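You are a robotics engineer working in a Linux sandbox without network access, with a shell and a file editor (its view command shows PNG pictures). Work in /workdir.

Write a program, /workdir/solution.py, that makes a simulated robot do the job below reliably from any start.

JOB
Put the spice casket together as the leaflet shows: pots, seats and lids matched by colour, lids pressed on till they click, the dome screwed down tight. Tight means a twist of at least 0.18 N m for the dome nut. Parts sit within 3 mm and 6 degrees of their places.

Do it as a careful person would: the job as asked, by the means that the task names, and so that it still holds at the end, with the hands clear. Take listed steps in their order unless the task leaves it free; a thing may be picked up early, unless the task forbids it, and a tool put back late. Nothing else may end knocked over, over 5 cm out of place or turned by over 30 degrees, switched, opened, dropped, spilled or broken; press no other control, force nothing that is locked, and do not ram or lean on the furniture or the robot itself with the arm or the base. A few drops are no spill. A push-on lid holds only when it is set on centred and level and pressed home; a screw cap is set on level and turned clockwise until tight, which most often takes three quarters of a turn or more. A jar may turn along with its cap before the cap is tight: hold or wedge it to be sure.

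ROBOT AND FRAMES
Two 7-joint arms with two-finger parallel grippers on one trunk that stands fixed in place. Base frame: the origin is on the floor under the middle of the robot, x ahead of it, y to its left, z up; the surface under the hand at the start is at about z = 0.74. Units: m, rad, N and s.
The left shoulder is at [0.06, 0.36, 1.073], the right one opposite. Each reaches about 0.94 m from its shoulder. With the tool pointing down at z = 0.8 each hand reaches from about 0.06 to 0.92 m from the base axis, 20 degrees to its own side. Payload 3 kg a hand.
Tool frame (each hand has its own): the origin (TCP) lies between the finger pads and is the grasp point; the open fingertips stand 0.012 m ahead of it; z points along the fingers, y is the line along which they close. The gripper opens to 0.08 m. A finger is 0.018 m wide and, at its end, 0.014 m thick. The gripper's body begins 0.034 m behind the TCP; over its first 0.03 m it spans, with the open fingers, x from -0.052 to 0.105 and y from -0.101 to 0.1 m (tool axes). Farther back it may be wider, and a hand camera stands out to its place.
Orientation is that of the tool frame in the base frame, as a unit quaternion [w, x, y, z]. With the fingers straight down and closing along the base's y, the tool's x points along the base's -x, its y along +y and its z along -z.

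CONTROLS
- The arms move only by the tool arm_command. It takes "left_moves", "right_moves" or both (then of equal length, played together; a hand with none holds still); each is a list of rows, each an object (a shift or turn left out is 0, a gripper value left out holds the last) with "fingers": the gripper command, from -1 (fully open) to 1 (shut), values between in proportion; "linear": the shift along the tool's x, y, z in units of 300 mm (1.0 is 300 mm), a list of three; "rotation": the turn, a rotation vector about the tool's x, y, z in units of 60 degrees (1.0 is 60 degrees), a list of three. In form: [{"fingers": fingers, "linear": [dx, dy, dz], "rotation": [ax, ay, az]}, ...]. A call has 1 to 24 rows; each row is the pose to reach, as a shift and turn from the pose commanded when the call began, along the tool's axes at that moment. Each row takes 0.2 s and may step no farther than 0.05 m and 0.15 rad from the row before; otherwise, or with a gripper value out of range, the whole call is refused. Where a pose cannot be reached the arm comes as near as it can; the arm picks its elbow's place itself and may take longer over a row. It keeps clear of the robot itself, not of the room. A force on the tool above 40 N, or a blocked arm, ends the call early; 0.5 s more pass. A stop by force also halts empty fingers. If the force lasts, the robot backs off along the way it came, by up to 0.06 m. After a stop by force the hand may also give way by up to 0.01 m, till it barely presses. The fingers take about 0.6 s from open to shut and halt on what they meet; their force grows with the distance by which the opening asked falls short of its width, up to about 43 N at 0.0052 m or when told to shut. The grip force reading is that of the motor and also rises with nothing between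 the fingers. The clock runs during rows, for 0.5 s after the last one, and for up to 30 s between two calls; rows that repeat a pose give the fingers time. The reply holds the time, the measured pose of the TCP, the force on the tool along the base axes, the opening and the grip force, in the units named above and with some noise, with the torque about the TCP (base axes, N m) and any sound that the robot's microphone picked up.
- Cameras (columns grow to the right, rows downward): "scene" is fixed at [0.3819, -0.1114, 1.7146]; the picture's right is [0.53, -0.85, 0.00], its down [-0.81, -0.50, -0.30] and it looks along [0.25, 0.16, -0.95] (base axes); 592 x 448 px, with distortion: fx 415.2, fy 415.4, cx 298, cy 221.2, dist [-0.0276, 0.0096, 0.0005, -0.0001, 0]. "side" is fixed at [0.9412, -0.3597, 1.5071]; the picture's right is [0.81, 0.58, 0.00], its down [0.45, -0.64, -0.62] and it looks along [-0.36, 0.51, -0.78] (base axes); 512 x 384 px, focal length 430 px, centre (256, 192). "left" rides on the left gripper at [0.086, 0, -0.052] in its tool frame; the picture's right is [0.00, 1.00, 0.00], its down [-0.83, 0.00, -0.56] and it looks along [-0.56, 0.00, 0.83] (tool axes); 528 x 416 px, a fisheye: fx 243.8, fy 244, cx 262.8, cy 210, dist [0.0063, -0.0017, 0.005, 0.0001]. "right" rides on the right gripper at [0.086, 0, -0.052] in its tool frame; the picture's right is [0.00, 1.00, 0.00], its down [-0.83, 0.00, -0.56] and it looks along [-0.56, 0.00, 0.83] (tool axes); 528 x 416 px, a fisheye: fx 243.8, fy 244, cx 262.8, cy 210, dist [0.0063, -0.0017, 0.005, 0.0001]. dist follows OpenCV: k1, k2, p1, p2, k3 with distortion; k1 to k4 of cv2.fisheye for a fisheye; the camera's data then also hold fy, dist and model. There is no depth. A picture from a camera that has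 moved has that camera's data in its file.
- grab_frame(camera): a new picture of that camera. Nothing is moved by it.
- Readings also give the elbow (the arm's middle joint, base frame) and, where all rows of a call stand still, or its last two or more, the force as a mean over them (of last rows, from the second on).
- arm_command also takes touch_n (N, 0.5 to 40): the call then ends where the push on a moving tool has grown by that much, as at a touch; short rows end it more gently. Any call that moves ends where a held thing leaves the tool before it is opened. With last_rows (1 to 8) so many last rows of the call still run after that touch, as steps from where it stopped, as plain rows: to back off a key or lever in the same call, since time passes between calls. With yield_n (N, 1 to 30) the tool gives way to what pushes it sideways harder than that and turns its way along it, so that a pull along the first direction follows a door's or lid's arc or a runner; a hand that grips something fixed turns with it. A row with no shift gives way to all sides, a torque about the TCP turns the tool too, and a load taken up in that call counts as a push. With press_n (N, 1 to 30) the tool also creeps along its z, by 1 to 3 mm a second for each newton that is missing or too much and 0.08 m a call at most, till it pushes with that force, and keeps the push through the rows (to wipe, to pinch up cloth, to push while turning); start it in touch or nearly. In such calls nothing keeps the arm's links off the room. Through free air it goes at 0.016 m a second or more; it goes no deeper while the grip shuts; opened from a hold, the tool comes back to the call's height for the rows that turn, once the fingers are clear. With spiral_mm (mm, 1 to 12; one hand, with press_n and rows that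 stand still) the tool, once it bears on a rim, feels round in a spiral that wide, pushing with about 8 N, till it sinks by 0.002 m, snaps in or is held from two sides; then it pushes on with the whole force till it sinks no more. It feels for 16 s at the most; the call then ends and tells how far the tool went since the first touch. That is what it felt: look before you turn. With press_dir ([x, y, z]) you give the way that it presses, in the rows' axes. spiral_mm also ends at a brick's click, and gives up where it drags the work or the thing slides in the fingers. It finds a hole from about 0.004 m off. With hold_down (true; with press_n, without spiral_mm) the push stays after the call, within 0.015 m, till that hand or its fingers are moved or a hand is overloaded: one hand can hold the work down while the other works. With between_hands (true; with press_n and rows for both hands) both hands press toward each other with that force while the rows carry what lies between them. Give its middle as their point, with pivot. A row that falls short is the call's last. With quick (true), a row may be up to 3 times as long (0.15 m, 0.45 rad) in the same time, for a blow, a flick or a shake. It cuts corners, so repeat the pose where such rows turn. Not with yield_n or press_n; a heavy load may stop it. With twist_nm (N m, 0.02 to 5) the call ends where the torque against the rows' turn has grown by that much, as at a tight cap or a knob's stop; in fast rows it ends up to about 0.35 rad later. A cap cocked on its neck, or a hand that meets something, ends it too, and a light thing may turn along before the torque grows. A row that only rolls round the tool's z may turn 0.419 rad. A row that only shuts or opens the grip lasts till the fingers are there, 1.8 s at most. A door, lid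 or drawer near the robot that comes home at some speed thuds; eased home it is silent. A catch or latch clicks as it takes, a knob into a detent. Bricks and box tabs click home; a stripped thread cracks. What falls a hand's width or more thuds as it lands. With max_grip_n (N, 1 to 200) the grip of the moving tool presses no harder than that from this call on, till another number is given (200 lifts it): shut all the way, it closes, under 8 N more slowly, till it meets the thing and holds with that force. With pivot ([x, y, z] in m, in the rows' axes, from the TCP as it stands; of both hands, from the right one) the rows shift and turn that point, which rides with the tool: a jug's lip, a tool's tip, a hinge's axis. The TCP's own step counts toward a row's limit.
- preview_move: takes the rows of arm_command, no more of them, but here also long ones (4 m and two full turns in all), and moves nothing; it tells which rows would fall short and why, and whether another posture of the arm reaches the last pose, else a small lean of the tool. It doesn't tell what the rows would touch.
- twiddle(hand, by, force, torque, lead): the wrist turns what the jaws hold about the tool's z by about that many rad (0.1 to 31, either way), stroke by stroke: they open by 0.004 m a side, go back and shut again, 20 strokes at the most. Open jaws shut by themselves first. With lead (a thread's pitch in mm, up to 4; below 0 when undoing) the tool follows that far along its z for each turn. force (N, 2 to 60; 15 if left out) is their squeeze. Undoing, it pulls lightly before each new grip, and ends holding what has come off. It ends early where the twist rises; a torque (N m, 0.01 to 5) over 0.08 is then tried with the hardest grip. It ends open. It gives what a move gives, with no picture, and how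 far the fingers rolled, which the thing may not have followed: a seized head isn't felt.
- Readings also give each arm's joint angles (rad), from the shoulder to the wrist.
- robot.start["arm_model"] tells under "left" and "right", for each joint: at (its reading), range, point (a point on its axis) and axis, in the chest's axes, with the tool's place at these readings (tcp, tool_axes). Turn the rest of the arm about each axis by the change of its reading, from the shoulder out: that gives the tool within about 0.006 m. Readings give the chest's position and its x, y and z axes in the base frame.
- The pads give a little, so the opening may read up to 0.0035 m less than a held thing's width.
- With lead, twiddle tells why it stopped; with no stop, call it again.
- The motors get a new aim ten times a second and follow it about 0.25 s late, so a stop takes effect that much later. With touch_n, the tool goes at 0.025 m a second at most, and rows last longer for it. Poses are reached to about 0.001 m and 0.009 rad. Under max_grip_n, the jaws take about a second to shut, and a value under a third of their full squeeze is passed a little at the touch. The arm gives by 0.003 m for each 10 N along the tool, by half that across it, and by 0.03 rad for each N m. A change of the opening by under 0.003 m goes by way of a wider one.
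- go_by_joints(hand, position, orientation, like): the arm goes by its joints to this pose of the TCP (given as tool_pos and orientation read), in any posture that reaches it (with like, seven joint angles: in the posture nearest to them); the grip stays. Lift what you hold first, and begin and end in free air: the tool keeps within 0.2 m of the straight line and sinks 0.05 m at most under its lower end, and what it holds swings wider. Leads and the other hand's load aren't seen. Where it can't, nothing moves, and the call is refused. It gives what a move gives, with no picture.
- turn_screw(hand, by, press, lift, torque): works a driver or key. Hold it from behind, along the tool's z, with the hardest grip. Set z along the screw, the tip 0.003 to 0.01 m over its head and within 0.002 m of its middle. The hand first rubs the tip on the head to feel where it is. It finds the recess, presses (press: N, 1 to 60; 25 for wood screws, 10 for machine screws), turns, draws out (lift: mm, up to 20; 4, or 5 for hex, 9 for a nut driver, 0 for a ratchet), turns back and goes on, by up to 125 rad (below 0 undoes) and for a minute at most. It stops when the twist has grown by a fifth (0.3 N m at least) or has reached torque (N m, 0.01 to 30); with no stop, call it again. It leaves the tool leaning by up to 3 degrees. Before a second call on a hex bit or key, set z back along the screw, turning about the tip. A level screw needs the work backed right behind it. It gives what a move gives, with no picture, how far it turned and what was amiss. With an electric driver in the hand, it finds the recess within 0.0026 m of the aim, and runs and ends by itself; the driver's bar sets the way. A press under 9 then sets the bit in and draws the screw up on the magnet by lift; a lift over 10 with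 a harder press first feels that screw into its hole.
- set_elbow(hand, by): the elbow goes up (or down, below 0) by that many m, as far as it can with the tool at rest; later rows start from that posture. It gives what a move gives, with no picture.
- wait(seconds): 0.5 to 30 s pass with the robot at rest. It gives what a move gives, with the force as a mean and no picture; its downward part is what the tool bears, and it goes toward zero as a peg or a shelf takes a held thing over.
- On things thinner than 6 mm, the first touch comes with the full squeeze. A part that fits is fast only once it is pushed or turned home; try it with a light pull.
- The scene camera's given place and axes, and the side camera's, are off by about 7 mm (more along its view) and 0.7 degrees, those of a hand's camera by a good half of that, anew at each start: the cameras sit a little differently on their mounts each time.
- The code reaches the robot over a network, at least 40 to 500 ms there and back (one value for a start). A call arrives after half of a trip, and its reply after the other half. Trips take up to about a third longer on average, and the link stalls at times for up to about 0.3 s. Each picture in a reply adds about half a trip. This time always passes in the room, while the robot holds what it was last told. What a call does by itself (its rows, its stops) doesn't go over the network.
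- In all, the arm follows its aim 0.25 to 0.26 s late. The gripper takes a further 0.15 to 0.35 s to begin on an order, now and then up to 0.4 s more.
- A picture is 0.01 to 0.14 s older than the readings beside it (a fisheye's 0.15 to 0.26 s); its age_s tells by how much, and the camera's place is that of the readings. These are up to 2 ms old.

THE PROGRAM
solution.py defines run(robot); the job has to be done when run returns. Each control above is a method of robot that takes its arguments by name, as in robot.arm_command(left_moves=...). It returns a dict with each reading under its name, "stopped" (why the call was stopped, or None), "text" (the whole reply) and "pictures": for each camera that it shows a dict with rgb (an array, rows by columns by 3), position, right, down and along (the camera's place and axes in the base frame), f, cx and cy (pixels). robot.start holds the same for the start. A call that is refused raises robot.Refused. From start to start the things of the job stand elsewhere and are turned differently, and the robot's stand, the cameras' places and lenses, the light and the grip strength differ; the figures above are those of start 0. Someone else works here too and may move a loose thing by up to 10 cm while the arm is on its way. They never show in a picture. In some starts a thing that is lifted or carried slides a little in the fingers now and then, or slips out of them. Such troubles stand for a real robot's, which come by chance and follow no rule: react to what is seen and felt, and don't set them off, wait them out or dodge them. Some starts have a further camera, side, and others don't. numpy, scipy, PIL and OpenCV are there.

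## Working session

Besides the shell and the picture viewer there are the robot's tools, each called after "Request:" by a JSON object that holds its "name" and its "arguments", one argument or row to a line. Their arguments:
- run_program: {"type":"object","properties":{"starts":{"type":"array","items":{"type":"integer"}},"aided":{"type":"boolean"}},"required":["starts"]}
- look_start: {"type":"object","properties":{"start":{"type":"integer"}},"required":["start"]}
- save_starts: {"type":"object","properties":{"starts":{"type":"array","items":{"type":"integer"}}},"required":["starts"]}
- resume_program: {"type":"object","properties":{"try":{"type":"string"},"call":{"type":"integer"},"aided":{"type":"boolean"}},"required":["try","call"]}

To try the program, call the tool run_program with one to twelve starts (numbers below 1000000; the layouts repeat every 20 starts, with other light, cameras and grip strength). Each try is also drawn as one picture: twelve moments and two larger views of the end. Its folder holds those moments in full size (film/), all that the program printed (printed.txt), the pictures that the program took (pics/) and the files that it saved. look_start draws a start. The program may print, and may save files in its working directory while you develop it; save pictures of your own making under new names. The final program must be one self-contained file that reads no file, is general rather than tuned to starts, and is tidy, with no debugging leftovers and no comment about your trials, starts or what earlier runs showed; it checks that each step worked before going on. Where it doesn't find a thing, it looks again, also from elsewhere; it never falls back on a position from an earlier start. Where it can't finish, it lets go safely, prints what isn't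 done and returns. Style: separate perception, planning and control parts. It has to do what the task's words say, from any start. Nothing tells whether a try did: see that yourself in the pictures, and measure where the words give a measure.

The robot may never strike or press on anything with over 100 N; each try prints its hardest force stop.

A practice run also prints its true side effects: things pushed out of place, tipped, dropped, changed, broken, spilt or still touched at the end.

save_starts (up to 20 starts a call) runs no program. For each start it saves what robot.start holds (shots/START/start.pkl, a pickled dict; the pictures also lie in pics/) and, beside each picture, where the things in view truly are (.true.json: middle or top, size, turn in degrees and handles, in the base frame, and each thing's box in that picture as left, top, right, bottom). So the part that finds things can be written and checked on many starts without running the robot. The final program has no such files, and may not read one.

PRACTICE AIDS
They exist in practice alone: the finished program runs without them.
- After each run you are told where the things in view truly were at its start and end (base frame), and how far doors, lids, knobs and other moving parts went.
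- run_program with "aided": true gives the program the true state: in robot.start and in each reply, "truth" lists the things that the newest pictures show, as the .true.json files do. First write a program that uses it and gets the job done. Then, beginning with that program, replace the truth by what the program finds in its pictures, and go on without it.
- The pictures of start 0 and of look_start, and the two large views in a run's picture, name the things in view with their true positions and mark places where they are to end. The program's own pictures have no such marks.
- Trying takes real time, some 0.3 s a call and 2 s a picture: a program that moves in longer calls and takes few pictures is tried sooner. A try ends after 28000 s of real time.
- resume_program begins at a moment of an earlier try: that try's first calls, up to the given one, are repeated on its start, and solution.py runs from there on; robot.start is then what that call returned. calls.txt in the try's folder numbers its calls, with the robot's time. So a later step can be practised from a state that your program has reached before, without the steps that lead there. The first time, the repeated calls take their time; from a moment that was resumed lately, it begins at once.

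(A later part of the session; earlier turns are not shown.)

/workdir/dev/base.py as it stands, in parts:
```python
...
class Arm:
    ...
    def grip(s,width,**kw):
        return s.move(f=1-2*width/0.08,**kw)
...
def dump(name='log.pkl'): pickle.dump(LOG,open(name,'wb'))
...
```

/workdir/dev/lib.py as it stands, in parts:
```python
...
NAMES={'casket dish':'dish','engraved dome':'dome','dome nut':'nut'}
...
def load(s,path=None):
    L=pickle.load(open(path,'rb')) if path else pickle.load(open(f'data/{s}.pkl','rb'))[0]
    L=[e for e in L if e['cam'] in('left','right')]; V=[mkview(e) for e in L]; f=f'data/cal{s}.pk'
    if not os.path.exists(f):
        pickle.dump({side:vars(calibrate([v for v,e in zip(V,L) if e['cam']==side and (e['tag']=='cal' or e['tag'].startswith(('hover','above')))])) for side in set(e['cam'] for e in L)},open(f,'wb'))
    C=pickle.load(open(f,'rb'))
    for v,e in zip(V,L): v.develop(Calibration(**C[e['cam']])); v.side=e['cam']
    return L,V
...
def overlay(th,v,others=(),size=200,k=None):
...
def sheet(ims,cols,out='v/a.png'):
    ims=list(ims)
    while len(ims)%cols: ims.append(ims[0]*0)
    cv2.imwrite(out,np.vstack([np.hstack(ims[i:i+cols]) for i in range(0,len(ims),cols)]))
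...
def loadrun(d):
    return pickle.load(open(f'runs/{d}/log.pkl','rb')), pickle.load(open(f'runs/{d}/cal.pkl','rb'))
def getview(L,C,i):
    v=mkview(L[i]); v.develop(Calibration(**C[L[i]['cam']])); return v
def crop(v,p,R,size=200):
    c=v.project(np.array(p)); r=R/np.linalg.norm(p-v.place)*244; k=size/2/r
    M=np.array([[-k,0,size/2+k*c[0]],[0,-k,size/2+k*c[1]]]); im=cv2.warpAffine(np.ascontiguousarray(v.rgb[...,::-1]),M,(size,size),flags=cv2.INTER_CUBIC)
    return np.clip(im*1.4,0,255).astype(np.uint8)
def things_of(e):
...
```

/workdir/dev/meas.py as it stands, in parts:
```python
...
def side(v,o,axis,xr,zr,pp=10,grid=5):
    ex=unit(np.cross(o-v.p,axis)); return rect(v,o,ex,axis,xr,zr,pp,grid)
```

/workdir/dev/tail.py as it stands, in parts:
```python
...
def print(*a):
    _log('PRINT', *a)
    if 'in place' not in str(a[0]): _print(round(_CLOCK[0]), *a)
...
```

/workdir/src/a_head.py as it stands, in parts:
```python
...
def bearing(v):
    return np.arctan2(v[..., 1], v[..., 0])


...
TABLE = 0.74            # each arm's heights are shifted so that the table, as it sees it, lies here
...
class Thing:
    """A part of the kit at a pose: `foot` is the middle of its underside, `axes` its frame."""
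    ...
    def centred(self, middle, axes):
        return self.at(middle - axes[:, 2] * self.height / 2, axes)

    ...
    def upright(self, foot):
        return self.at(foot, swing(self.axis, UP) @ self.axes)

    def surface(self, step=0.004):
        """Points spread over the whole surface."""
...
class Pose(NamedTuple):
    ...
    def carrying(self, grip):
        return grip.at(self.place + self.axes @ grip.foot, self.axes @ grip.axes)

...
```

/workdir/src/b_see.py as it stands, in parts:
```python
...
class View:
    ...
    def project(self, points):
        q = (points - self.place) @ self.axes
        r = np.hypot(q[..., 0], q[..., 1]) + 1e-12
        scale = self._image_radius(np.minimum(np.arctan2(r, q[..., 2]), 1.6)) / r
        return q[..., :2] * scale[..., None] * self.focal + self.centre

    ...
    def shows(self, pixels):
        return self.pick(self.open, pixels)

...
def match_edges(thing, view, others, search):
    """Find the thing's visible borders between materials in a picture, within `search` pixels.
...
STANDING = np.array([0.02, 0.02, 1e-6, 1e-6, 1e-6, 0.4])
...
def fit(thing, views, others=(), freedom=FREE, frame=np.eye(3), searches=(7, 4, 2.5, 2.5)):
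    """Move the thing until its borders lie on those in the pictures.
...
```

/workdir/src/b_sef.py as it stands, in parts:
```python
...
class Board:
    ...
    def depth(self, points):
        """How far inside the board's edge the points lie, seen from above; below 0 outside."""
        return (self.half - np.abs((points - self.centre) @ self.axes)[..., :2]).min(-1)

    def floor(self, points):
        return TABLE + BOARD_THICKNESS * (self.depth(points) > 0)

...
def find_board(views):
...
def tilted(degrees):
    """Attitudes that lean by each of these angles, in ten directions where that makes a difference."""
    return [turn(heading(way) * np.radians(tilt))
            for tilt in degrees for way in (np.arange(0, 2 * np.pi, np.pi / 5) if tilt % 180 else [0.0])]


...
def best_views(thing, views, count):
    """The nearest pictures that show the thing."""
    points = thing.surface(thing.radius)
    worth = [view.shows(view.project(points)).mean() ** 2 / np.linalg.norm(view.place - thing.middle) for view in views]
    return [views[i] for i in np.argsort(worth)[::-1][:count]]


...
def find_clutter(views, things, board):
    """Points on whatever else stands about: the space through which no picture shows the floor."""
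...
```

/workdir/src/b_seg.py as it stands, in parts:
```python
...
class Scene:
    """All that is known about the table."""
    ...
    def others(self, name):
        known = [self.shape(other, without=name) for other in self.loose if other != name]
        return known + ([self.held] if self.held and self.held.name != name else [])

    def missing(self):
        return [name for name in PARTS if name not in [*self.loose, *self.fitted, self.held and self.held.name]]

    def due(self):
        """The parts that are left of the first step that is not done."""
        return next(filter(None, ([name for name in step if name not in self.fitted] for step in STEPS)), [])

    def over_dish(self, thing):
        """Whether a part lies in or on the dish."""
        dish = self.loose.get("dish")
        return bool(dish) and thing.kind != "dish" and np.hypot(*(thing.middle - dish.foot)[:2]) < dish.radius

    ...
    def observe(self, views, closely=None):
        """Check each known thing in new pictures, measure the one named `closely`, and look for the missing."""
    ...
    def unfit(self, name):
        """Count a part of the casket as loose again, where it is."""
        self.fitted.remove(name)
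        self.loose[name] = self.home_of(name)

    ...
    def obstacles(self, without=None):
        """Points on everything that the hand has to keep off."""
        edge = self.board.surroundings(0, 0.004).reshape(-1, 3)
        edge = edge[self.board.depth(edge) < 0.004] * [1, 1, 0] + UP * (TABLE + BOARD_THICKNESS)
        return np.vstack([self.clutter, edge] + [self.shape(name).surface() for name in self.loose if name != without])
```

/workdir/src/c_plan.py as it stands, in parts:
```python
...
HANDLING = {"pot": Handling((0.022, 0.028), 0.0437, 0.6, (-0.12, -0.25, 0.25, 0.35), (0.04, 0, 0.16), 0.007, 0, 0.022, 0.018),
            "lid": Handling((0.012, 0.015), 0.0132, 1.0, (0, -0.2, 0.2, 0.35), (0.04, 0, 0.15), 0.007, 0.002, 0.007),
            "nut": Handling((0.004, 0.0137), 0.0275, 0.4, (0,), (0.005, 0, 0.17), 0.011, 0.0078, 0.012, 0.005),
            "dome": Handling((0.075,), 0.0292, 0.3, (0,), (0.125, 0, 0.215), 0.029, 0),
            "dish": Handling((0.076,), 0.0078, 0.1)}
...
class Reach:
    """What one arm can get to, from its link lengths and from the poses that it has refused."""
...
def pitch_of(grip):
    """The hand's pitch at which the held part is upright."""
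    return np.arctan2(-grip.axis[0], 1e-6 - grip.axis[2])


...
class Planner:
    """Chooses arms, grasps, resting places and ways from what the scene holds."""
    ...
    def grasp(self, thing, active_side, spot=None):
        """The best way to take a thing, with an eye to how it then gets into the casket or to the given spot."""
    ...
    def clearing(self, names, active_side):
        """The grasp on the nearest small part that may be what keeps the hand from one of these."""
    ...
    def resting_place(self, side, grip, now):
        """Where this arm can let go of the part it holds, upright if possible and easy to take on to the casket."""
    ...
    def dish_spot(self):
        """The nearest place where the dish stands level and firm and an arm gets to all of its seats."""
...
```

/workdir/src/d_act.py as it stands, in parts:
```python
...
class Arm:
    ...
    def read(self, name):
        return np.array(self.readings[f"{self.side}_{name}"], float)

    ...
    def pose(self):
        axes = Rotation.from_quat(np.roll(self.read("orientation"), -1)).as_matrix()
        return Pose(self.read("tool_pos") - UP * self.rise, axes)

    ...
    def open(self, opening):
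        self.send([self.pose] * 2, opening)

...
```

```bash
cd /workdir; cat dev/lib.py dev/s3.py dev/s4.py dev/h2.py; cat pr.sh; ls data
```

```text
import sys,pickle,glob,time,os
exec(''.join(open(f).read() for f in sorted(glob.glob('/workdir/src/[abc]*.py'))))
np.set_printoptions(suppress=True,linewidth=220,precision=2)
def qmat(q): return Rotation.from_quat([q[1],q[2],q[3],q[0]]).as_matrix()
NAMES={'casket dish':'dish','engraved dome':'dome','dome nut':'nut'}
for c in COLOURS: NAMES[c+' spice pot']=c+' pot'; NAMES[c+' pot lid']=c+' lid'
def mkview(e):
    r=e['read']; s=e['cam']; return View(e['pic'],Pose(np.array(r[s+'_tool_pos']),qmat(r[s+'_orientation'])),r[s+'_width'])
def load(s,path=None):
    L=pickle.load(open(path,'rb')) if path else pickle.load(open(f'data/{s}.pkl','rb'))[0]
    L=[e for e in L if e['cam'] in('left','right')]; V=[mkview(e) for e in L]; f=f'data/cal{s}.pk'
    if not os.path.exists(f):
        pickle.dump({side:vars(calibrate([v for v,e in zip(V,L) if e['cam']==side and (e['tag']=='cal' or e['tag'].startswith(('hover','above')))])) for side in set(e['cam'] for e in L)},open(f,'wb'))
    C=pickle.load(open(f,'rb'))
    for v,e in zip(V,L): v.develop(Calibration(**C[e['cam']])); v.side=e['cam']
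    return L,V
def truth(L):
    T={}
    for e in L[::-1]:
        for t in e['truth']:
            if t['name'] in NAMES:
                th=Thing(NAMES[t['name']]); th.foot=np.array(t['centre'])-UP*th.height/2; th.true_tilt=t['tilt']; th.true_mid=np.array(t['centre'])
                if t['tilt']<2: th.foot[2]=t['foot_top_z'][0]
                if th.kind=='dish': th.axes=turn(UP*np.radians(t['yaw']+45))
                T[th.name]=th
    return T
STARTS=sorted(int(f[5:-4]) for f in glob.glob('data/*.pkl'))
PAL=np.array([(60,120,170),(160,130,100),(0,200,255),(0,0,255),(0,200,0),(255,60,0),(255,255,255),(90,90,90),(0,0,0)],float)
def classpic(v):
    m=v.maps/255.; m[...,GREY]*=1-m[...,WHITE]; im=np.clip(m@PAL,0,255).astype(np.uint8); im[~v.open]//=3; im[~v.open,2]+=60; return im[::-1,::-1]
def overlay(th,v,others=(),size=200,k=None):
    others=[o for o in others if o.name!=th.name]
    c=v.project(th.middle); R=1.25*np.hypot(th.radius,th.height/2)/np.linalg.norm(th.middle-v.place)*244; k=k or size/2/R
    M=np.array([[-k,0,size/2+k*c[0]],[0,-k,size/2+k*c[1]]]); im=cv2.warpAffine(np.ascontiguousarray(v.rgb[...,::-1]),M,(size,size),flags=cv2.INTER_CUBIC)
    im=np.clip(im*1.4,0,255).astype(np.uint8)
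    P,N,s,cl=match_edges(th,v,others,2.5)
    for p,n,a,b in zip(P,N,s,cl):
        u=M@np.r_[v.project(p),1]; w=M@np.r_[v.project(p+n/(n@n)*a),1]
        if b>0.3: cv2.line(im,tuple((u*16).astype(int)),tuple((w*16).astype(int)),(255,0,255),1,cv2.LINE_AA,4)
        cv2.circle(im,tuple((u*16).astype(int)),14,(255,255,0) if b>0.3 else (0,0,255),-1,cv2.LINE_AA,4)
    return im
def sheet(ims,cols,out='v/a.png'):
    ims=list(ims)
    while len(ims)%cols: ims.append(ims[0]*0)
    cv2.imwrite(out,np.vstack([np.hstack(ims[i:i+cols]) for i in range(0,len(ims),cols)]))
def label(im,t):
    im=np.ascontiguousarray(im); cv2.putText(im,t,(3,14),0,0.45,(0,255,255),1); return im
def loadrun(d):
    return pickle.load(open(f'runs/{d}/log.pkl','rb')), pickle.load(open(f'runs/{d}/cal.pkl','rb'))
def getview(L,C,i):
    v=mkview(L[i]); v.develop(Calibration(**C[L[i]['cam']])); return v
def crop(v,p,R,size=200):
    c=v.project(np.array(p)); r=R/np.linalg.norm(p-v.place)*244; k=size/2/r
    M=np.array([[-k,0,size/2+k*c[0]],[0,-k,size/2+k*c[1]]]); im=cv2.warpAffine(np.ascontiguousarray(v.rgb[...,::-1]),M,(size,size),flags=cv2.INTER_CUBIC)
    return np.clip(im*1.4,0,255).astype(np.uint8)
def things_of(e):
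    o={}
    for t in e['truth']:
        if t['name'] in NAMES:
            th=Thing(NAMES[t['name']]); th.foot=np.array([*t['centre'][:2],t['foot_top_z'][0]]); th.true_tilt=t['tilt']; th.true_mid=np.array(t['centre']); th.true_yaw=t['yaw']
            if th.kind=='dish': th.axes=turn(UP*np.radians(t['yaw']+45))
            o[th.name]=th
    return o
from lib import *
start=pickle.load(open('shots/0/start.pkl','rb'))
for s in map(int,sys.argv[1:]):
    f=f'data/scene{s}.pk'
    if not os.path.exists(f):
        L,V=load(s); T=truth(L); C=[v for v,e in zip(V,L) if e['tag']=='cal']
        S=Scene(find_board(C)); S.observe(C); S.clutter=find_clutter(C,S.others(None),S.board)
        print(s,'missing',S.missing(),[(n,round(np.degrees(t.tilt)),T[n].true_tilt) for n,t in S.loose.items() if t.tilt>0.01 or T[n].true_tilt>1])
        pickle.dump((vars(S.board),{n:(t.foot,t.axes) for n,t in S.loose.items()},S.clutter),open(f,'wb'))
    b,lo,cl=pickle.load(open(f,'rb')); S=Scene(Board(**b)); S.loose={n:Thing(n,*p) for n,p in lo.items()}; S.clutter=cl
    P=Planner(S,{sd:Reach(sd,start) for sd in('left','right')}); t0=time.time()
    d=P.dish_spot(); out=f'{s} dish shift {np.linalg.norm((d.foot-S.loose["dish"].foot)[:2])*1000:.0f}'; S.loose['dish']=d; side='left'
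    for step in STEPS:
        todo=list(step)
        while todo:
            c=min((P.grasp(n,side) for n in todo),key=lambda c:c.cost); n=c.grip.name; side=c.side; g=c.grip; pit=np.arctan2(g.axis[0],-g.axis[2])
            out+=f' | {n[0]+n[-3:-1]} {side[0]}{c.cost:.1f}'+(f' p{pit:.2f}' if abs(pit)>0.01 else '')
            if not c.direct:
                del S.loose[n]; r=P.resting_place(side,g,c.pose); S.loose[n]=t=r.pose.carrying(g); out+=f' RELAY {t.foot[:2]} {r.cost:.1f}'
            else: del S.loose[n]; S.fitted.append(n); todo.remove(n)
            if len(out)>900: break
    print(out,f'{time.time()-t0:.0f}s')
from lib import *
start=pickle.load(open('shots/0/start.pkl','rb')); rng=np.random.default_rng(1)
for s in map(int,sys.argv[1:]):
  for name,tilt in (('red pot',90),('red pot',180),('green lid',135),('nut',90),('red pot',90),('green lid',135)):
    b,lo,cl=pickle.load(open(f'data/scene{s}.pk','rb')); S=Scene(Board(**b)); S.loose={n:Thing(n,*p) for n,p in lo.items()}; S.clutter=cl
    P=Planner(S,{sd:Reach(sd,start) for sd in('left','right')}); t0=time.time(); S.loose['dish']=P.dish_spot()
    t=S.loose.pop(name); spots,room=P._floor_spots(t,0.03,0.01); ok=spots[(room>0.008)&(np.linalg.norm(spots-S.loose['dish'].foot,axis=1)<0.2)&(spots[:,0]<0.8)]; spot=ok[rng.integers(len(ok))]
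    t=t.at(spot,turn(heading(rng.random()*7)*np.radians(tilt))); t=t.at(t.foot+UP*(spot[2]-t.surface()[:,2].min())); S.loose[name]=t
    c=P.grasp(name,'left'); out=f'{s} {name} {tilt} at {spot[:2]}'
    if c.pose:
        out+=f' {c.side} cost {c.cost:.1f} rel pitch {np.degrees(pitch_of(c.grip)):.0f} lean {np.degrees(np.arccos(-c.pose.axes[2,2])):.0f} t {time.time()-t0:.1f}'; del S.loose[name]
        r=P.resting_place(c.side,c.grip,c.pose)
        if r.pose: out+=f' -> tilt {np.degrees(r.pose.carrying(c.grip).tilt):.0f} lean {np.degrees(np.arccos(-r.pose.axes[2,2])):.0f} cost {r.cost:.1f} at {r.pose.place} z {r.pose.axes[:,2]} t {time.time()-t0:.1f}'
    print(out)
exec(open('/workdir/dev/lib.py').read())
for d in sys.argv[1:]:
    L,C=loadrun(d); I=[i for i,e in enumerate(L) if e['tag']=='cal']; V=[getview(L,C,i) for i in I]
    T={}
    for i in I: T.update(things_of(L[i]))
    t=time.process_time(); sc=Scene(find_board(V)); sc.observe(V)
    print(d,'missing',sc.missing(),'worst err %.1f'%max(np.linalg.norm(x.middle-T[n].true_mid)*1000 for n,x in sc.loose.items()),'min sup %.2f'%min(x.support for x in sc.loose.values()),'cpu %.0f'%(time.process_time()-t))
D=$(ls -d runs/* | tail -1); echo $D; cut -c1-330 $D/printed.txt | sed -e "s/'size': [^]]*],//g" -e 's/rot \[[^]]*\]//' -e 's/the force on the tool changed by as much[^|]*/TOUCH/' ; tail -1 $D/calls.txt
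21.pkl
22.pkl
24.pkl
25.pkl
26.pkl
27.pkl
28.pkl
30.pkl
31.pkl
32.pkl
36.pkl
37.pkl
38.pkl
39.pkl
cal21.pk
cal22.pk
cal24.pk
cal25.pk
cal26.pk
cal27.pk
cal28.pk
cal30.pk
cal31.pk
cal32.pk
cal36.pk
cal37.pk
cal38.pk
cal39.pk
fit21.pk
fit22.pk
fit24.pk
fit25.pk
fit26.pk
fit27.pk
fit28.pk
fit30.pk
fit31.pk
fit32.pk
fit36.pk
fit37.pk
fit38.pk
fit39.pk
scene21.pk
scene22.pk
scene24.pk
scene25.pk
scene26.pk
scene27.pk
scene30.pk
scene31.pk
scene32.pk
scene36.pk
scene37.pk
scene38.pk
scene39.pk
shares.pk
```

```bash
cd /workdir; cat > dev/mkscene.py <<'E'
exec(open('/workdir/dev/lib.py').read())
for d in sys.argv[1:]:
    L,C=loadrun(d); I=[i for i,e in enumerate(L) if e['tag']=='cal']; V=[getview(L,C,i) for i in I]
    S=Scene(find_board(V)); S.observe(V); S.clutter=find_clutter(V,S.others(None),S.board); s=d.split('start')[1]
    pickle.dump((vars(S.board),{n:(t.foot,t.axes) for n,t in S.loose.items()},S.clutter),open(f'data/scene{s}.pk','wb')); print(s,S.missing())
E
cat > dev/s3.py <<'E'
exec(open('/workdir/dev/lib.py').read())
def scene_of(s):
    try: start=pickle.load(open(f'shots/{s}/start.pkl','rb'))
    except Exception: start=pickle.load(open(f'shots/{s%20}/start.pkl','rb'))
    b,lo,cl=pickle.load(open(f'data/scene{s}.pk','rb')); S=Scene(Board(**b)); S.loose={n:Thing(n,*p) for n,p in lo.items()}; S.clutter=cl
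    return S,Planner(S,{sd:Reach(sd,start) for sd in('left','right')})
def simulate(S,P):
    out=''; side='left'; n_steps=0
    while S.due():
        n_steps+=1
        if n_steps>25: return out+' LOOP'
        spot=P.dish_spot(); names=[n for n,t in S.loose.items() if S.over_dish(t)]
        spot=None if names or spot is S.loose['dish'] else spot
        names=names or (['dish'] if spot else S.due())
        c=min((P.grasp(S.loose[n],side,spot) for n in names),key=lambda c:c.cost)
        if not c.pose:
            c=P.clearing(names,side)
            if not c.pose: return out+f' STUCK {names} {S.loose[names[0]].middle}'
            out+=' CLEAR'
            if c.grip.name in S.fitted: S.unfit(c.grip.name)
            c.direct=False
        n=c.grip.name; side=c.side; g=c.grip; pit=pitch_of(g)
        out+=f' | {n[0]+n[-3:-1]} {side[0]}{c.cost:.1f}'+(f' p{pit:.2f}' if abs(pit)>0.01 else '')
        if n=='dish': out+=f' shift {np.linalg.norm((spot.foot-S.loose[n].foot)[:2])*1000:.0f}'; S.loose[n]=spot
        elif not c.direct:
            del S.loose[n]; r=P.resting_place(side,g,c.pose)
            if not r.pose: return out+' NOREST'
            t=r.pose.carrying(g); S.loose[n]=t.upright([*t.foot[:2],S.board.floor(t.foot)]) if t.tilt<HANDLING[t.kind].rights_from else t; out+=f' RELAY {t.foot[:2]} {r.cost:.1f}'
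        else: del S.loose[n]; S.fitted.append(n)
    return out
if __name__=='__main__':
  for s in map(int,sys.argv[1:]):
    S,P=scene_of(s); t0=time.process_time(); print(s,simulate(S,P),f'{time.process_time()-t0:.0f}s',flush=True)
E
ls shots; (python dev/mkscene.py 014_start53 014_start62 014_start63 014_start64 014_start65 014_start66 > /tmp/a.txt &  python dev/mkscene.py 015_start67 015_start68 015_start69 015_start70 015_start71 015_start72 > /tmp/b.txt; wait); cat /tmp/a.txt /tmp/b.txt
```

```text
0
1
10
11
12
13
14
15
16
17
18
19
2
3
4
5
6
7
8
9
53 []
62 []
63 []
64 []
65 []
66 []
67 []
68 []
69 []
70 []
71 []
72 []
```

```bash
cd /workdir; export OMP_NUM_THREADS=1 OPENBLAS_NUM_THREADS=1; (python dev/s3.py 21 22 24 25 26 27 30 31 32 36 37 38 > /tmp/a.txt 2>&1 & python dev/s3.py 39 53 62 63 64 65 66 67 68 69 70 71 72 > /tmp/b.txt 2>&1; wait); cat /tmp/a.txt /tmp/b.txt
```

```text
21  | gpo l1.1 p-0.12 | wpo r1.4 p-0.12 | bpo r1.8 p-0.25 | rpo r1.8 p-0.12 | wli r0.9 | rli r0.9 | bli r0.9 | gli r0.9 | dom l0.4 | nnu l0.8 9s
22  | rpo l1.1 p-0.12 | bpo l1.1 p-0.12 | wpo l1.9 p-0.25 | gpo l4.4 p-0.12 | rli l0.9 | wli l0.9 | gli l1.0 | bli l1.1 | dom l0.1 | nnu r5.2 RELAY [0.69 0.02] 0.2 | nnu l1.1 8s
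24  | gpo l1.1 p-0.12 | rpo l1.5 p-0.25 | wpo l1.4 p-0.25 | bpo r2.0 p-0.12 | wli r0.9 | rli r0.9 | gli r1.1 | bli r1.4 | dom l0.4 | nnu r2.3 10s
25  | gpo l1.1 p-0.12 | wpo l1.4 p-0.25 | rpo l1.8 p-0.25 | bpo r2.4 p-0.25 | wli r0.9 | bli r0.9 | rli r1.0 | gli l1.2 | dom l0.1 | nnu r5.6 p0.25 RELAY [ 0.67 -0.05] 0.5 | nnu r0.8 9s
26  | rpo l1.2 p-0.12 | bpo l1.3 p-0.12 | wpo r1.9 p-0.12 | gpo l25.4 p-0.12 | rli l0.9 | gli l0.9 | wli l0.9 | bli r1.8 | dom l0.4 | nnu l0.8 9s
Traceback (most recent call last):
  File "/workdir/dev/s3.py", line 33, in <module>
    S,P=scene_of(s); t0=time.process_time(); print(s,simulate(S,P),f'{time.process_time()-t0:.0f}s',flush=True)
                                                     ~~~~~~~~^^^^^
  File "/workdir/dev/s3.py", line 15, in simulate
    c=min((P.grasp(S.loose[n],side,spot) for n in names),key=lambda c:c.cost)
  File "/workdir/dev/s3.py", line 15, in <genexpr>
    c=min((P.grasp(S.loose[n],side,spot) for n in names),key=lambda c:c.cost)
                   ~~~~~~~^^^
KeyError: 'blue pot'
39  | gpo l1.1 p-0.12 | rpo l1.3 p-0.25 | bpo l1.3 p-0.12 | wpo r1.9 p-0.12 | wli r1.0 | gli l1.2 | rli l0.9 | bli r2.4 p-0.20 | dom l0.4 | nnu l1.3 9s
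53  | gpo l1.1 p-0.12 | bpo l1.3 p-0.12 | wpo l1.5 p-0.25 | rpo l1.8 p-0.12 | gli l0.9 | wli l0.9 | rli l0.9 | bli r1.3 | dom l0.4 | nnu r6.5 p-0.35 RELAY [ 0.66 -0.06] 0.6 | nnu r0.8 9s
62  | rpo l1.1 p-0.12 | bpo l1.1 p-0.12 | wpo l1.8 p-0.25 | gpo l4.3 p-0.12 | rli l0.9 | wli l0.9 | gli l1.0 | bli l1.1 | dom l0.1 | nnu r5.2 RELAY [0.69 0.02] 0.2 | nnu l1.1 9s
63  | gpo l1.1 p-0.12 | bpo l1.3 p-0.12 | rpo r1.4 p-0.12 | wpo r1.6 p-0.12 | rli r0.9 | gli r0.9 | wli r0.9 | bli r0.9 | dom l0.4 | nnu r1.1 9s
64  | gpo l1.1 p-0.12 | rpo l1.5 p-0.25 | wpo l1.3 p-0.25 | bpo r2.0 p-0.12 | wli r0.9 | rli r0.9 | bli r1.0 | gli r1.1 | dom l0.4 STUCK ['nut'] [ 0.66 -0.24  0.75] 10s
65  | gpo l1.1 p-0.12 | rpo l1.3 p-0.12 | wpo l1.4 p-0.25 | bpo r2.4 p-0.25 | wli r0.9 | bli r0.9 | rli r1.0 | gli l1.2 | dom l0.1 | nnu r3.4 9s
66  | rpo l1.2 p-0.12 | bpo l1.3 p-0.12 | wpo r1.9 p-0.12 | gpo l4.0 p-0.12 | rli l0.9 | gli l0.9 | wli l0.9 | bli r1.8 | dom l0.4 | nnu l0.8 10s
67  | gpo l1.1 p-0.12 | bpo l1.8 p-0.25 | rpo l1.8 p-0.25 | wpo l2.0 p-0.25 | rli l0.9 | gli l0.9 | wli l0.9 | bli l2.7 p0.35 | dom l0.1 | nnu r8.1 p0.35 RELAY [0.69 0.04] 0.7 | nnu l1.1 10s
68  | gpo l1.1 p-0.12 | bpo l1.3 p-0.12 | rpo l1.9 p-0.25 | wpo r2.1 p-0.25 | rli l1.2 | gli l1.0 | wli l1.3 p-0.20 | bli r6.7 p-0.55 RELAY [ 0.67 -0.03] 1.0 | bli l1.3 | dom l0.1 | nnu l0.8 9s
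69  | bpo l1.1 p-0.12 | wpo l1.1 p-0.12 | rpo l1.1 p-0.12 | gpo l4.2 p-0.12 | rli l0.9 | wli l0.9 | gli l1.1 | bli r1.2 | dom l0.4 | nnu l0.8 9s
70  | dis l4.0 shift 35 | bpo l1.1 p-0.12 | gpo l1.7 p-0.25 | rpo l2.7 p-0.25 | wpo r3.3 p-0.12 | rli l1.2 | gli l0.9 | wli l1.3 p-0.20 | bli r1.9 p-0.20 | dom l0.4 | nnu l0.8 9s
71  | dis l4.0 p0.12 shift 51 | bpo l1.1 p-0.12 | gpo l1.2 p-0.12 | wpo r1.9 p-0.25 | rpo r2.2 p-0.25 | wli r0.9 | rli r0.9 | gli r1.0 | bli r1.8 p-0.20 | dom l0.4 | nnu l0.8 9s
72  | dis l4.0 p0.12 shift 47 | bpo l1.1 p-0.12 | gpo l1.3 p-0.25 | rpo l1.6 p-0.25 | wpo l5.1 p-0.25 | rli l0.9 | gli l0.9 | wli l1.0 | bli r5.4 p-0.12 RELAY [0.66 0.08] 0.5 | bli l1.2 | dom l0.1 | nnu l0.8 9s
```

```bash
cd /workdir; export OMP_NUM_THREADS=1 OPENBLAS_NUM_THREADS=1; python dev/s3.py 30 31 32 36 37 38; cat > dev/s5.py <<'E'
exec(open('/workdir/dev/s3.py').read().split("if __name__")[0])
def topview(S,extra=(),c=None,R=0.33,size=800):
    c=S.board.centre if c is None else c; im=np.full((size,size,3),255,np.uint8); k=size/2/R
    px=lambda p:(np.stack([-(p[...,1]-c[1]),-(p[...,0]-c[0])],-1)*k+size/2).astype(int)
    pts=S.obstacles(); pts=pts[np.argsort(pts[:,2])]
    for p,u in zip(pts,px(pts)): h=int(np.clip((p[2]-TABLE)/0.11,0,1)*255); cv2.circle(im,tuple(u),1,(255-h,60,h),-1)
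    for n,t in S.loose.items(): cv2.putText(im,n,tuple(px(t.middle)),0,0.4,(0,120,0),1)
    for e in extra:
        for u in px(e): cv2.circle(im,tuple(u),1,(0,0,0),-1)
    return im
if __name__=='__main__':
    ims=[]
    for s in map(int,sys.argv[1:]):
        S,P=scene_of(s); ims.append(topview(S,size=700)); print(s,S.loose['nut'].middle,S.loose['nut'].tilt,S.board.depth(S.loose['nut'].middle))
    sheet(ims,2)
E
python dev/s5.py 64 26; grep -n "TAKE\|PRINT" runs/014_start64/log.txt | tail -8
```

```text
30  | dis l4.0 shift 35 | bpo l1.1 p-0.12 | gpo l1.7 p-0.25 | rpo l2.8 p-0.25 | wpo r3.5 p-0.12 | rli l1.2 | gli l0.9 | wli l1.3 p-0.20 | bli r1.9 p-0.20 | dom l0.4 | nnu l0.8 7s
31  | dis l4.0 p0.12 shift 51 | bpo l1.1 p-0.12 | gpo l1.2 p-0.12 | wpo r1.9 p-0.25 | rpo r2.2 p-0.25 | wli r0.9 | rli r0.9 | gli r1.0 | bli r1.8 p-0.20 | dom l0.4 | nnu l0.8 7s
32  | dis l4.0 p0.12 shift 48 | bpo l1.1 p-0.12 | gpo l1.3 p-0.25 | rpo l1.6 p-0.25 | wpo l5.1 p-0.25 | gli l0.9 | rli l0.9 | wli l1.0 | bli r5.4 p-0.12 RELAY [0.66 0.08] 0.5 | bli l1.2 | dom l0.1 | nnu l0.8 8s
36  | bpo l1.3 p-0.12 | gpo l2.0 p-0.12 | wpo r2.3 p0.35 | rpo r6.6 p0.35 RELAY [0.54 0.02] 0.9 | rpo l2.6 p-0.12 | rli l0.9 | gli l1.2 | wli r1.4 | bli r1.8 p-0.20 | dom l0.4 | nnu r5.5 p-0.35 RELAY [ 0.65 -0.07] 1.0 | nnu l1.1 7s
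37  | rpo l1.1 p-0.12 | gpo l1.1 p-0.12 | wpo r1.4 p-0.12 | bpo r1.7 p-0.25 | wli r0.9 | gli r0.9 | rli r0.9 | bli r0.9 | dom l0.4 | nnu l1.0 6s
38  | bpo l1.1 p-0.12 | wpo l1.1 p-0.12 | rpo l1.1 p-0.12 | gpo l4.0 p-0.12 | rli l0.9 | wli l0.9 | gli l0.9 | bli r5.9 p-0.55 RELAY [ 0.68 -0.01] 0.8 | bli l1.2 | dom l0.1 | nnu l0.8 6s
64 [ 0.66 -0.24  0.75] 1.5757451891084533 -0.019818783695459308
26 [ 0.44 -0.07  0.75] 0.0 -0.056573471041636375
237: 441.5 PRINT trouble: the left arm fell short
267: 494.1 TAKE red pot left cost 1.6 direct True pitch -0.12 z [-1.2  0.3 -9.9] cpu 74
280: 516.5 PRINT trouble: the left arm fell short
304: 554.2 TAKE red pot left cost 1.6 direct True pitch -0.12 z [-1.2  0.3 -9.9] cpu 83
314: 572.6 PRINT trouble: the left arm was stopped: stopped in row 8 (left hand): the held thing left the tool; the commanded pose is now the measured one
359: 688.2 PRINT stuck: not found: red pot
402: 818.5 PRINT stuck: not found: red pot
404: 827.5 PRINT not done: red pot, green pot, red lid, green lid, blue lid, white lid, dome, nut
```

View /workdir/v/a.png

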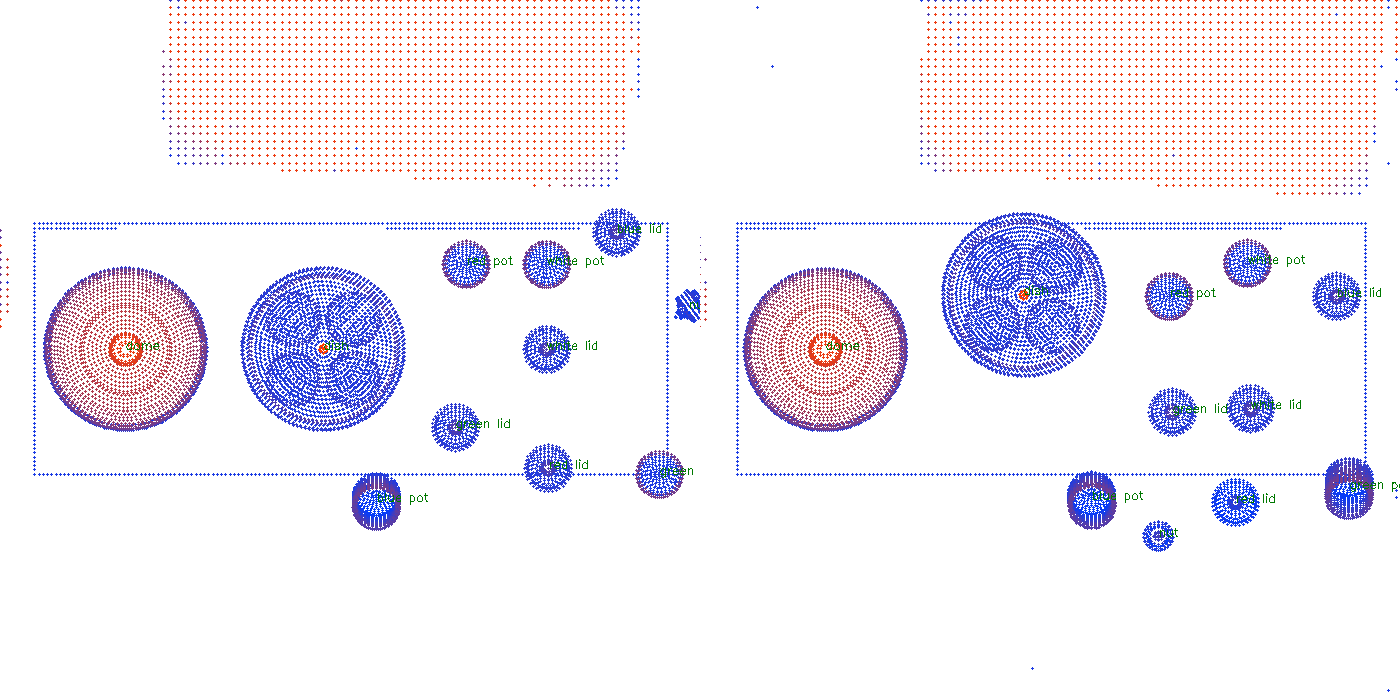

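```bash
cd /workdir; export OMP_NUM_THREADS=1 OPENBLAS_NUM_THREADS=1; cat > /tmp/q.py <<'E'
exec(open('/workdir/dev/lib.py').read())
L,C=loadrun('014_start64'); I=[i for i,e in enumerate(L) if e['tag']=='cal']; V=[getview(L,C,i) for i in I]
T={}
for i in I:
    T.update(things_of(L[i]))
t=T['nut']; print(t.true_mid,t.true_tilt,t.foot)
seen=set()
for i in I:
    for x in L[i]['truth']:
        if x['name'] not in NAMES and x['name'] not in seen: seen.add(x['name']); print(x['name'],x['centre'],x.get('size'))
bv=best_views(t,V,6)
b,lo,cl=pickle.load(open('data/scene64.pk','rb')); n=Thing('nut',*lo['nut'])
S=Scene(Board(**b)); S.loose={k:Thing(k,*p) for k,p in lo.items()}
o=S.others('nut')
print('lying',fit(n,bv,o).support,'standing',fit(t,bv,o,STANDING).support,fit(t,bv,o).support)
print([round(np.linalg.norm(v.place-t.middle),3) for v in bv])
sheet([crop(v,t.middle,0.06,230) for v in bv]+[overlay(n,v,o,230) for v in bv]+[overlay(fit(t,bv,o,STANDING),v,o,230) for v in bv],6)
E
python /tmp/q.py
```

```text
[ 0.66 -0.24  0.76] 0 [ 0.66 -0.24  0.74]
tumbler [0.525, -0.444, 0.769] [0.049, 0.047, 0.058]
brown carton left wall [0.415, -0.59, 0.748] None
brown carton left bottom flap [0.338, -0.59, 0.748] None
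brown carton left top flap [0.493, -0.59, 0.748] None
brown carton [0.415, -0.62, 0.742] [0.2, 0.091, 0.004]
blue work board [0.62, 0.08, 0.746] [0.6, 0.24, 0.012]
casket leaflet [0.883, 0.035, 0.873] [0.42, 0.193, 0.265]
unfinished tray [0.675, 0.575, 0.761] [0.322, 0.322, 0.042]
lying 0.84375 standing 0.8506493506493507 0.8675496688741722
[np.float64(0.273), np.float64(0.287), np.float64(0.302), np.float64(0.31), np.float64(0.353), np.float64(0.42)]
```

View /workdir/v/a.png

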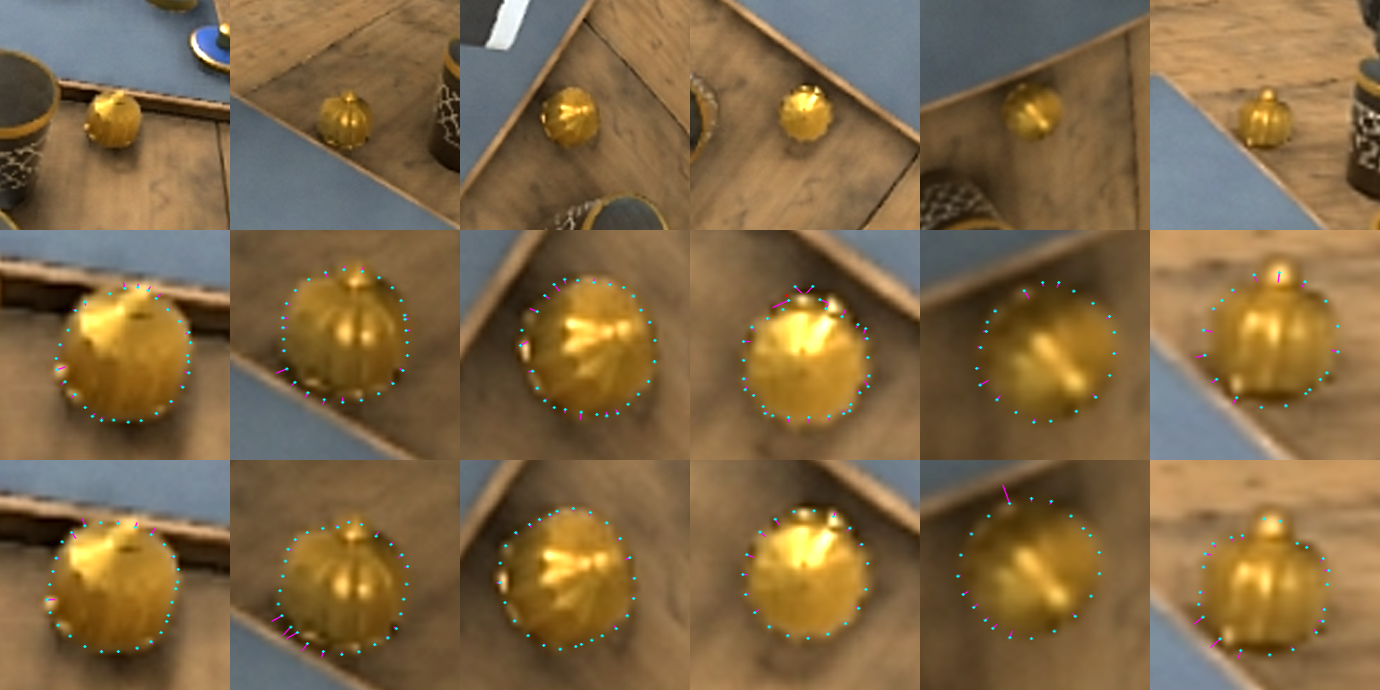

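```bash
cd /workdir; cat dev/n1.py; ls runs | tr '\n' ' '; grep -c "TAKE nut" runs/*/log.txt 2>/dev/null | grep -v ":0"; grep -n "nut" runs/015_start69/log.txt | grep -v "#[0-9]* [lr] " | cut -c1-200 | head -60
```

```text
exec(open('/workdir/dev/lib.py').read())
def mismatch(thing, views, others=()):
    tot=0
    for view in views:
        sight = thing.middle - view.place
        disc = level_grid((-1, -1), (1.01, 1.01), 1 / 20).reshape(-1, 3)
        disc = disc[np.linalg.norm(disc, axis=1) <= 1] * 0.022
        rays = unit(sight + disc @ swing(UP, unit(sight)).T)
        depth, material = cast([thing], view.place, rays)
        px=view.project(view.place+rays); m=view.materials(px); sh=view.shows(px)
        floor=np.clip(m[:,WOOD]+m[:,BOARD],0,1)
        tot+=(np.where(material>=0,floor,m[:,BRASS])*sh).sum()/ (material>=0).sum()
    return tot/len(views)
def trial(mid,V,tag):
    res=[]
    for k,axes in enumerate(tilted((90,))):
        g=Thing('nut').centred(mid+[0.002,-0.001,0],axes); f=fit(g,V,[],np.array([0.02,0.02,0.003,0.3,0.3,0.3]),searches=(7,4,2.5,2.5)); res.append((f.support,mismatch(f,V),np.degrees(f.tilt),np.degrees(bearing(f.axis)),k))
    a=sorted(res,key=lambda r:-r[0]); b=sorted(res,key=lambda r:r[1])
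    fmt=lambda r:f'[s{r[0]:.2f} m{r[1]:.3f} t{r[2]:.0f} b{r[3]:.0f}]'
    print(tag,'up',fmt(res[0]),'| by support',*map(fmt,a[:3]),'| by mismatch',*map(fmt,b[:3]))
L,C=loadrun('015_start69')
for I in ([73,74],[74,75],[76,77],[78,79],[80,81],[73],[75],[77],[79]):
    trial(things_of(L[I[0]])['nut'].true_mid,[getview(L,C,i) for i in I],str(I))
for d in ('015_start69','015_start68','014_start62','012_start51'):
    L,C=loadrun(d); c=[]
    for i,e in enumerate(L):
        T=things_of(e)
        if 'nut' in T and T['nut'].true_tilt<2 and T['nut'].true_mid[2]<0.78:
            c.append((np.linalg.norm(T['nut'].true_mid-e['pic']['position']),i))
    I=[i for _,i in sorted(c)[:2]]; V=[getview(L,C,i) for i in I]; mid=things_of(L[I[0]])['nut'].true_mid
    trial(mid,V,d[-2:]+str(I)); trial(mid,V[:1],d[-2:]+str(I[:1]))
002_start0 003_start0 004_start8 005_start13 006_start13 007_start13 008_start13 009_start13 010_start25 010_start30 010_start31 010_start32 011_start21 011_start22 011_start24 011_start26 011_start27 011_start28 011_start36 011_start37 011_start38 011_start39 012_start40 012_start47 012_start51 012_start53 013_start53 013_start62 013_start63 013_start64 013_start65 013_start66 014_start53 014_start62 014_start63 014_start64 014_start65 014_start66 015_start67 015_start68 015_start69 015_start70 015_start71 015_start72 runs/012_start47/log.txt:2
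runs/012_start51/log.txt:1
runs/014_start62/log.txt:2
runs/015_start68/log.txt:1
runs/015_start69/log.txt:9
47:  98.1 SEE nut [480.5  43.2 755. ] tilt 0.0 sup 0.91 | err [ 0.5  0.2 -0. ] true tilt 0 (#72)
435: 688.5 TAKE nut left cost 0.8 direct True pitch -0.00 z [  0.   0. -10.] cpu 76
438: 693.7 SEE nut [480.3  44.1 755. ] tilt 0.0 sup 0.77 | err [ 0.3  1.1 -0. ] true tilt 0 (#410)
445: 705.5 DROP nut
446: 705.5 PRINT trouble: dropped on purpose nut
448: 706.9 FITTED nut [617.5 197.8 866.7] tilt 0.0 sup 0.00 | err [240.5 266.8 112.7] true tilt 90 (#419) off home [0. 0. 0.]
449: 706.9 MISSING ['nut']
457: 731.6 FITTED nut [617.5 197.8 866.7] tilt 0.0 sup 0.00 | err [236.5 277.8 112.7] true tilt 90 (#432) off home [0. 0. 0.]
458: 731.6 MISSING ['nut']
463: 746.6 FITTED nut [617.5 197.8 866.7] tilt 0.0 sup 0.00 | err [236.5 277.8 112.7] true tilt 90 (#440) off home [0. 0. 0.]
464: 746.6 MISSING ['nut']
469: 761.5 FITTED nut [617.5 197.8 866.7] tilt 0.0 sup 0.00 | err [236.5 277.8 112.7] true tilt 90 (#448) off home [0. 0. 0.]
470: 761.5 MISSING ['nut']
475: 778.9 SEE nut [377.7 -83.1 755. ] tilt 0.0 sup 0.83 | err [-3.3 -3.1  1. ] true tilt 90 (#456)
476: 778.9 TAKE nut left cost 0.8 direct True pitch -0.00 z [  0.   0. -10.] cpu 98
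479: 788.2 SEE nut [376.9 -82.2 756. ] tilt 12.7 sup 0.74 | err [-4.1 -2.2  2. ] true tilt 90 (#460)
480: 788.2 TAKE nut left cost 1.0 direct True pitch -0.00 z [ 0.4  2.2 -9.8] cpu 99
486: 803.9 SEE nut [379.8 -81.7 757.7] tilt 19.1 sup 0.60 | err [-1.2 -1.7  3.7] true tilt 90 (#469)
487: 803.9 TAKE nut left cost 1.1 direct True pitch -0.00 z [-1.6  2.9 -9.4] cpu 99
492: 814.5 SEE nut [380.3 -82.6 757.5] tilt 31.8 sup 0.56 | err [-0.7 -2.6  3.5] true tilt 90 (#477)
493: 814.5 TAKE nut left cost 1.3 direct True pitch -0.00 z [-3.3  4.1 -8.5] cpu 100
498: 830.3 SEE nut [382.1 -81.5 758.2] tilt 30.3 sup 0.50 | err [ 1.1 -1.5  4.2] true tilt 90 (#485)
499: 830.3 TAKE nut left cost 1.3 direct True pitch -0.00 z [-4.6  2.1 -8.6] cpu 101
504: 842.8 SEE nut [382.9 -81.1 758.2] tilt 53.9 sup 0.56 | err [ 1.9 -1.1  4.2] true tilt 90 (#493)
505: 842.8 TAKE nut left cost 4.8 direct False pitch -0.90 z [ -0.4   0.3 -10. ] cpu 101
510: 855.3 SEE nut [381.9 -81.8 757.5] tilt 52.2 sup 0.63 | err [ 0.9 -1.8  3.5] true tilt 90 (#501)
517: 866.5 GRIP nut [427.2 -97.3 779.4] tilt 13.9 sup 0.54 | err [ 0.2 -2.3  1.4] true tilt 62 (#508) moved [-1.3 -0.   2.1] [0.  1.8 0. ] foot [-10.1  -0.   14.1] pitch 49.8
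525: 877.2 SEE nut [429.8 -91.1 755. ] tilt 0.0 sup 0.63 | err [-1.2 -3.1  1. ] true tilt 90 (#516)
526: 877.2 TAKE nut left cost 0.8 direct True pitch -0.00 z [ -0.   0. -10.] cpu 103
529: 885.6 SEE nut [432.9 -89.5 755. ] tilt 0.0 sup 0.61 | err [ 1.9 -1.5  1. ] true tilt 90 (#520)
534: 892.8 PRINT trouble: the fingers did not close on the nut
538: 897.3 TAKE nut left cost 0.8 direct True pitch -0.00 z [ -0.   0. -10.] cpu 104
541: 901.6 SEE nut [435.4 -90.3 750.6] tilt 7.7 sup 0.68 | err [ 4.4 -2.3 -3.4] true tilt 90 (#532)
546: 908.5 PRINT trouble: the hand met something beside the nut
550: 913.0 PRINT stuck: out of reach: nut
552: 918.6 PRINT not done: nut
```

```bash
cd /workdir; export OMP_NUM_THREADS=1 OPENBLAS_NUM_THREADS=1; cat > dev/n2.py <<'E'
exec(open('/workdir/dev/lib.py').read())
def fine(thing,views,others=()):
    _,_,shift,clarity=map(np.concatenate,zip(*(match_edges(thing,v,others,2.5) for v in views)))
    return np.sum((clarity>0.3)*np.exp(-(shift/0.9)**2))/(len(shift)+1e-9)
def trial(t,V,tag):
    mid=t.true_mid+[0.001,-0.001,0]; floor=t.foot[2]
    up=fit(Thing('nut',[*mid[:2],floor]),V,[],STANDING)
    res=[fit(Thing('nut').centred(mid,axes),V,[]) for axes in tilted((90,))]
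    res=[r for r in res if r.tilt>1]
    a=max(res,key=lambda r:r.support); b=max(res,key=lambda r:fine(r,V))
    print(tag,'true',t.true_tilt,'dist',[round(np.linalg.norm(v.place-mid),2).item() for v in V],f'up {up.support:.2f} lying {a.support:.2f} d {a.support-up.support:+.2f} b{np.degrees(bearing(a.axis)):.0f} t{np.degrees(a.tilt):.0f}| fine up {fine(up,V):.2f} lying {fine(b,V):.2f} d {fine(b,V)-fine(up,V):+.2f} b{np.degrees(bearing(b.axis)):.0f} t{np.degrees(b.tilt):.0f}',flush=True)
for d in sys.argv[1:]:
    L,C=loadrun(d); c=[]
    for i,e in enumerate(L):
        T=things_of(e) if e['truth'] else {}
        if 'nut' in T and T['nut'].true_tilt<2 and T['nut'].true_mid[2]<0.78 and getview(L,C,i).shows(getview(L,C,i).project(T['nut'].surface())).all():
            c.append((np.linalg.norm(T['nut'].true_mid-e['pic']['position']),i))
    I=[i for _,i in sorted(c)[:2]]; V=[getview(L,C,i) for i in I]; t=things_of(L[I[0]])['nut']
    trial(t,V,d[-2:]+str(I))
    if d=='015_start69':
        for I in ([72,73],[73,74],[74,75],[76,77],[78,79],[80,81],[82,83],[85,86]): trial(things_of(L[I[0]])['nut'],[getview(L,C,i) for i in I],str(I))
E
(python dev/n2.py 015_start69 015_start68 014_start62 012_start51 012_start47 > /tmp/a.txt 2>&1 & python dev/n2.py 014_start53 014_start63 014_start64 014_start65 014_start66 015_start67 015_start70 015_start71 015_start72 > /tmp/b.txt 2>&1; wait); cat /tmp/a.txt /tmp/b.txt
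```

```text
69[62, 44] true 0 dist [0.13, 0.14] up 0.80 lying 0.63 d -0.17 b-126 t72| fine up 0.69 lying 0.50 d -0.20 b-126 t72
[72, 73] true 90 dist [0.72, 0.13] up 0.62 lying 0.83 d +0.20 b24 t90| fine up 0.52 lying 0.77 d +0.25 b-158 t93
[73, 74] true 90 dist [0.13, 0.17] up 0.42 lying 0.83 d +0.41 b23 t91| fine up 0.34 lying 0.70 d +0.36 b23 t91
[74, 75] true 90 dist [0.17, 0.13] up 0.38 lying 0.83 d +0.45 b22 t87| fine up 0.36 lying 0.67 d +0.32 b22 t87
[76, 77] true 90 dist [0.17, 0.14] up 0.40 lying 0.77 d +0.37 b23 t92| fine up 0.32 lying 0.61 d +0.29 b23 t92
[78, 79] true 90 dist [0.17, 0.13] up 0.41 lying 0.83 d +0.41 b23 t86| fine up 0.31 lying 0.72 d +0.41 b23 t86
[80, 81] true 90 dist [0.17, 0.14] up 0.44 lying 0.81 d +0.37 b23 t89| fine up 0.31 lying 0.67 d +0.36 b23 t89
[82, 83] true 90 dist [0.17, 0.14] up 0.30 lying 0.83 d +0.53 b22 t88| fine up 0.27 lying 0.74 d +0.47 b22 t88
[85, 86] true 90 dist [0.15, 0.14] up 0.40 lying 0.69 d +0.29 b70 t89| fine up 0.32 lying 0.58 d +0.27 b70 t89
68[62, 42] true 0 dist [0.14, 0.14] up 0.84 lying 0.65 d -0.18 b-127 t72| fine up 0.77 lying 0.51 d -0.26 b54 t103
62[48, 46] true 0 dist [0.13, 0.23] up 0.53 lying 0.60 d +0.07 b68 t96| fine up 0.52 lying 0.56 d +0.04 b80 t100
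51[54, 41] true 0 dist [0.13, 0.15] up 0.83 lying 0.75 d -0.08 b19 t86| fine up 0.65 lying 0.61 d -0.04 b19 t86
47[54, 52] true 0 dist [0.14, 0.24] up 0.45 lying 0.52 d +0.07 b65 t100| fine up 0.41 lying 0.50 d +0.09 b65 t100
53[23, 26] true 0 dist [0.19, 0.24] up 0.71 lying 0.79 d +0.08 b86 t92| fine up 0.64 lying 0.67 d +0.03 b-88 t94
63[23, 20] true 0 dist [0.17, 0.21] up 0.85 lying 0.76 d -0.09 b92 t75| fine up 0.82 lying 0.63 d -0.18 b-89 t99
64[38, 37] true 0 dist [0.18, 0.2] up 0.72 lying 0.75 d +0.04 b-161 t83| fine up 0.68 lying 0.73 d +0.05 b13 t102
65[17, 24] true 0 dist [0.2, 0.24] up 0.84 lying 0.83 d -0.01 b-170 t86| fine up 0.75 lying 0.74 d -0.01 b12 t86
66[24, 48] true 0 dist [0.17, 0.2] up 0.86 lying 0.85 d -0.02 b8 t106| fine up 0.78 lying 0.71 d -0.07 b8 t106
67[49, 28] true 0 dist [0.18, 0.2] up 0.72 lying 0.69 d -0.03 b-87 t86| fine up 0.65 lying 0.55 d -0.10 b-87 t86
70[33, 45] true 0 dist [0.18, 0.18] up 0.86 lying 0.82 d -0.04 b-88 t108| fine up 0.80 lying 0.68 d -0.12 b-88 t108
71[41, 43] true 0 dist [0.13, 0.13] up 0.73 lying 0.74 d +0.02 b-70 t97| fine up 0.58 lying 0.68 d +0.10 b-70 t97
72[10, 11] true 0 dist [0.23, 0.28] up 0.82 lying 0.84 d +0.02 b-18 t105| fine up 0.79 lying 0.76 d -0.03 b-18 t105
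```

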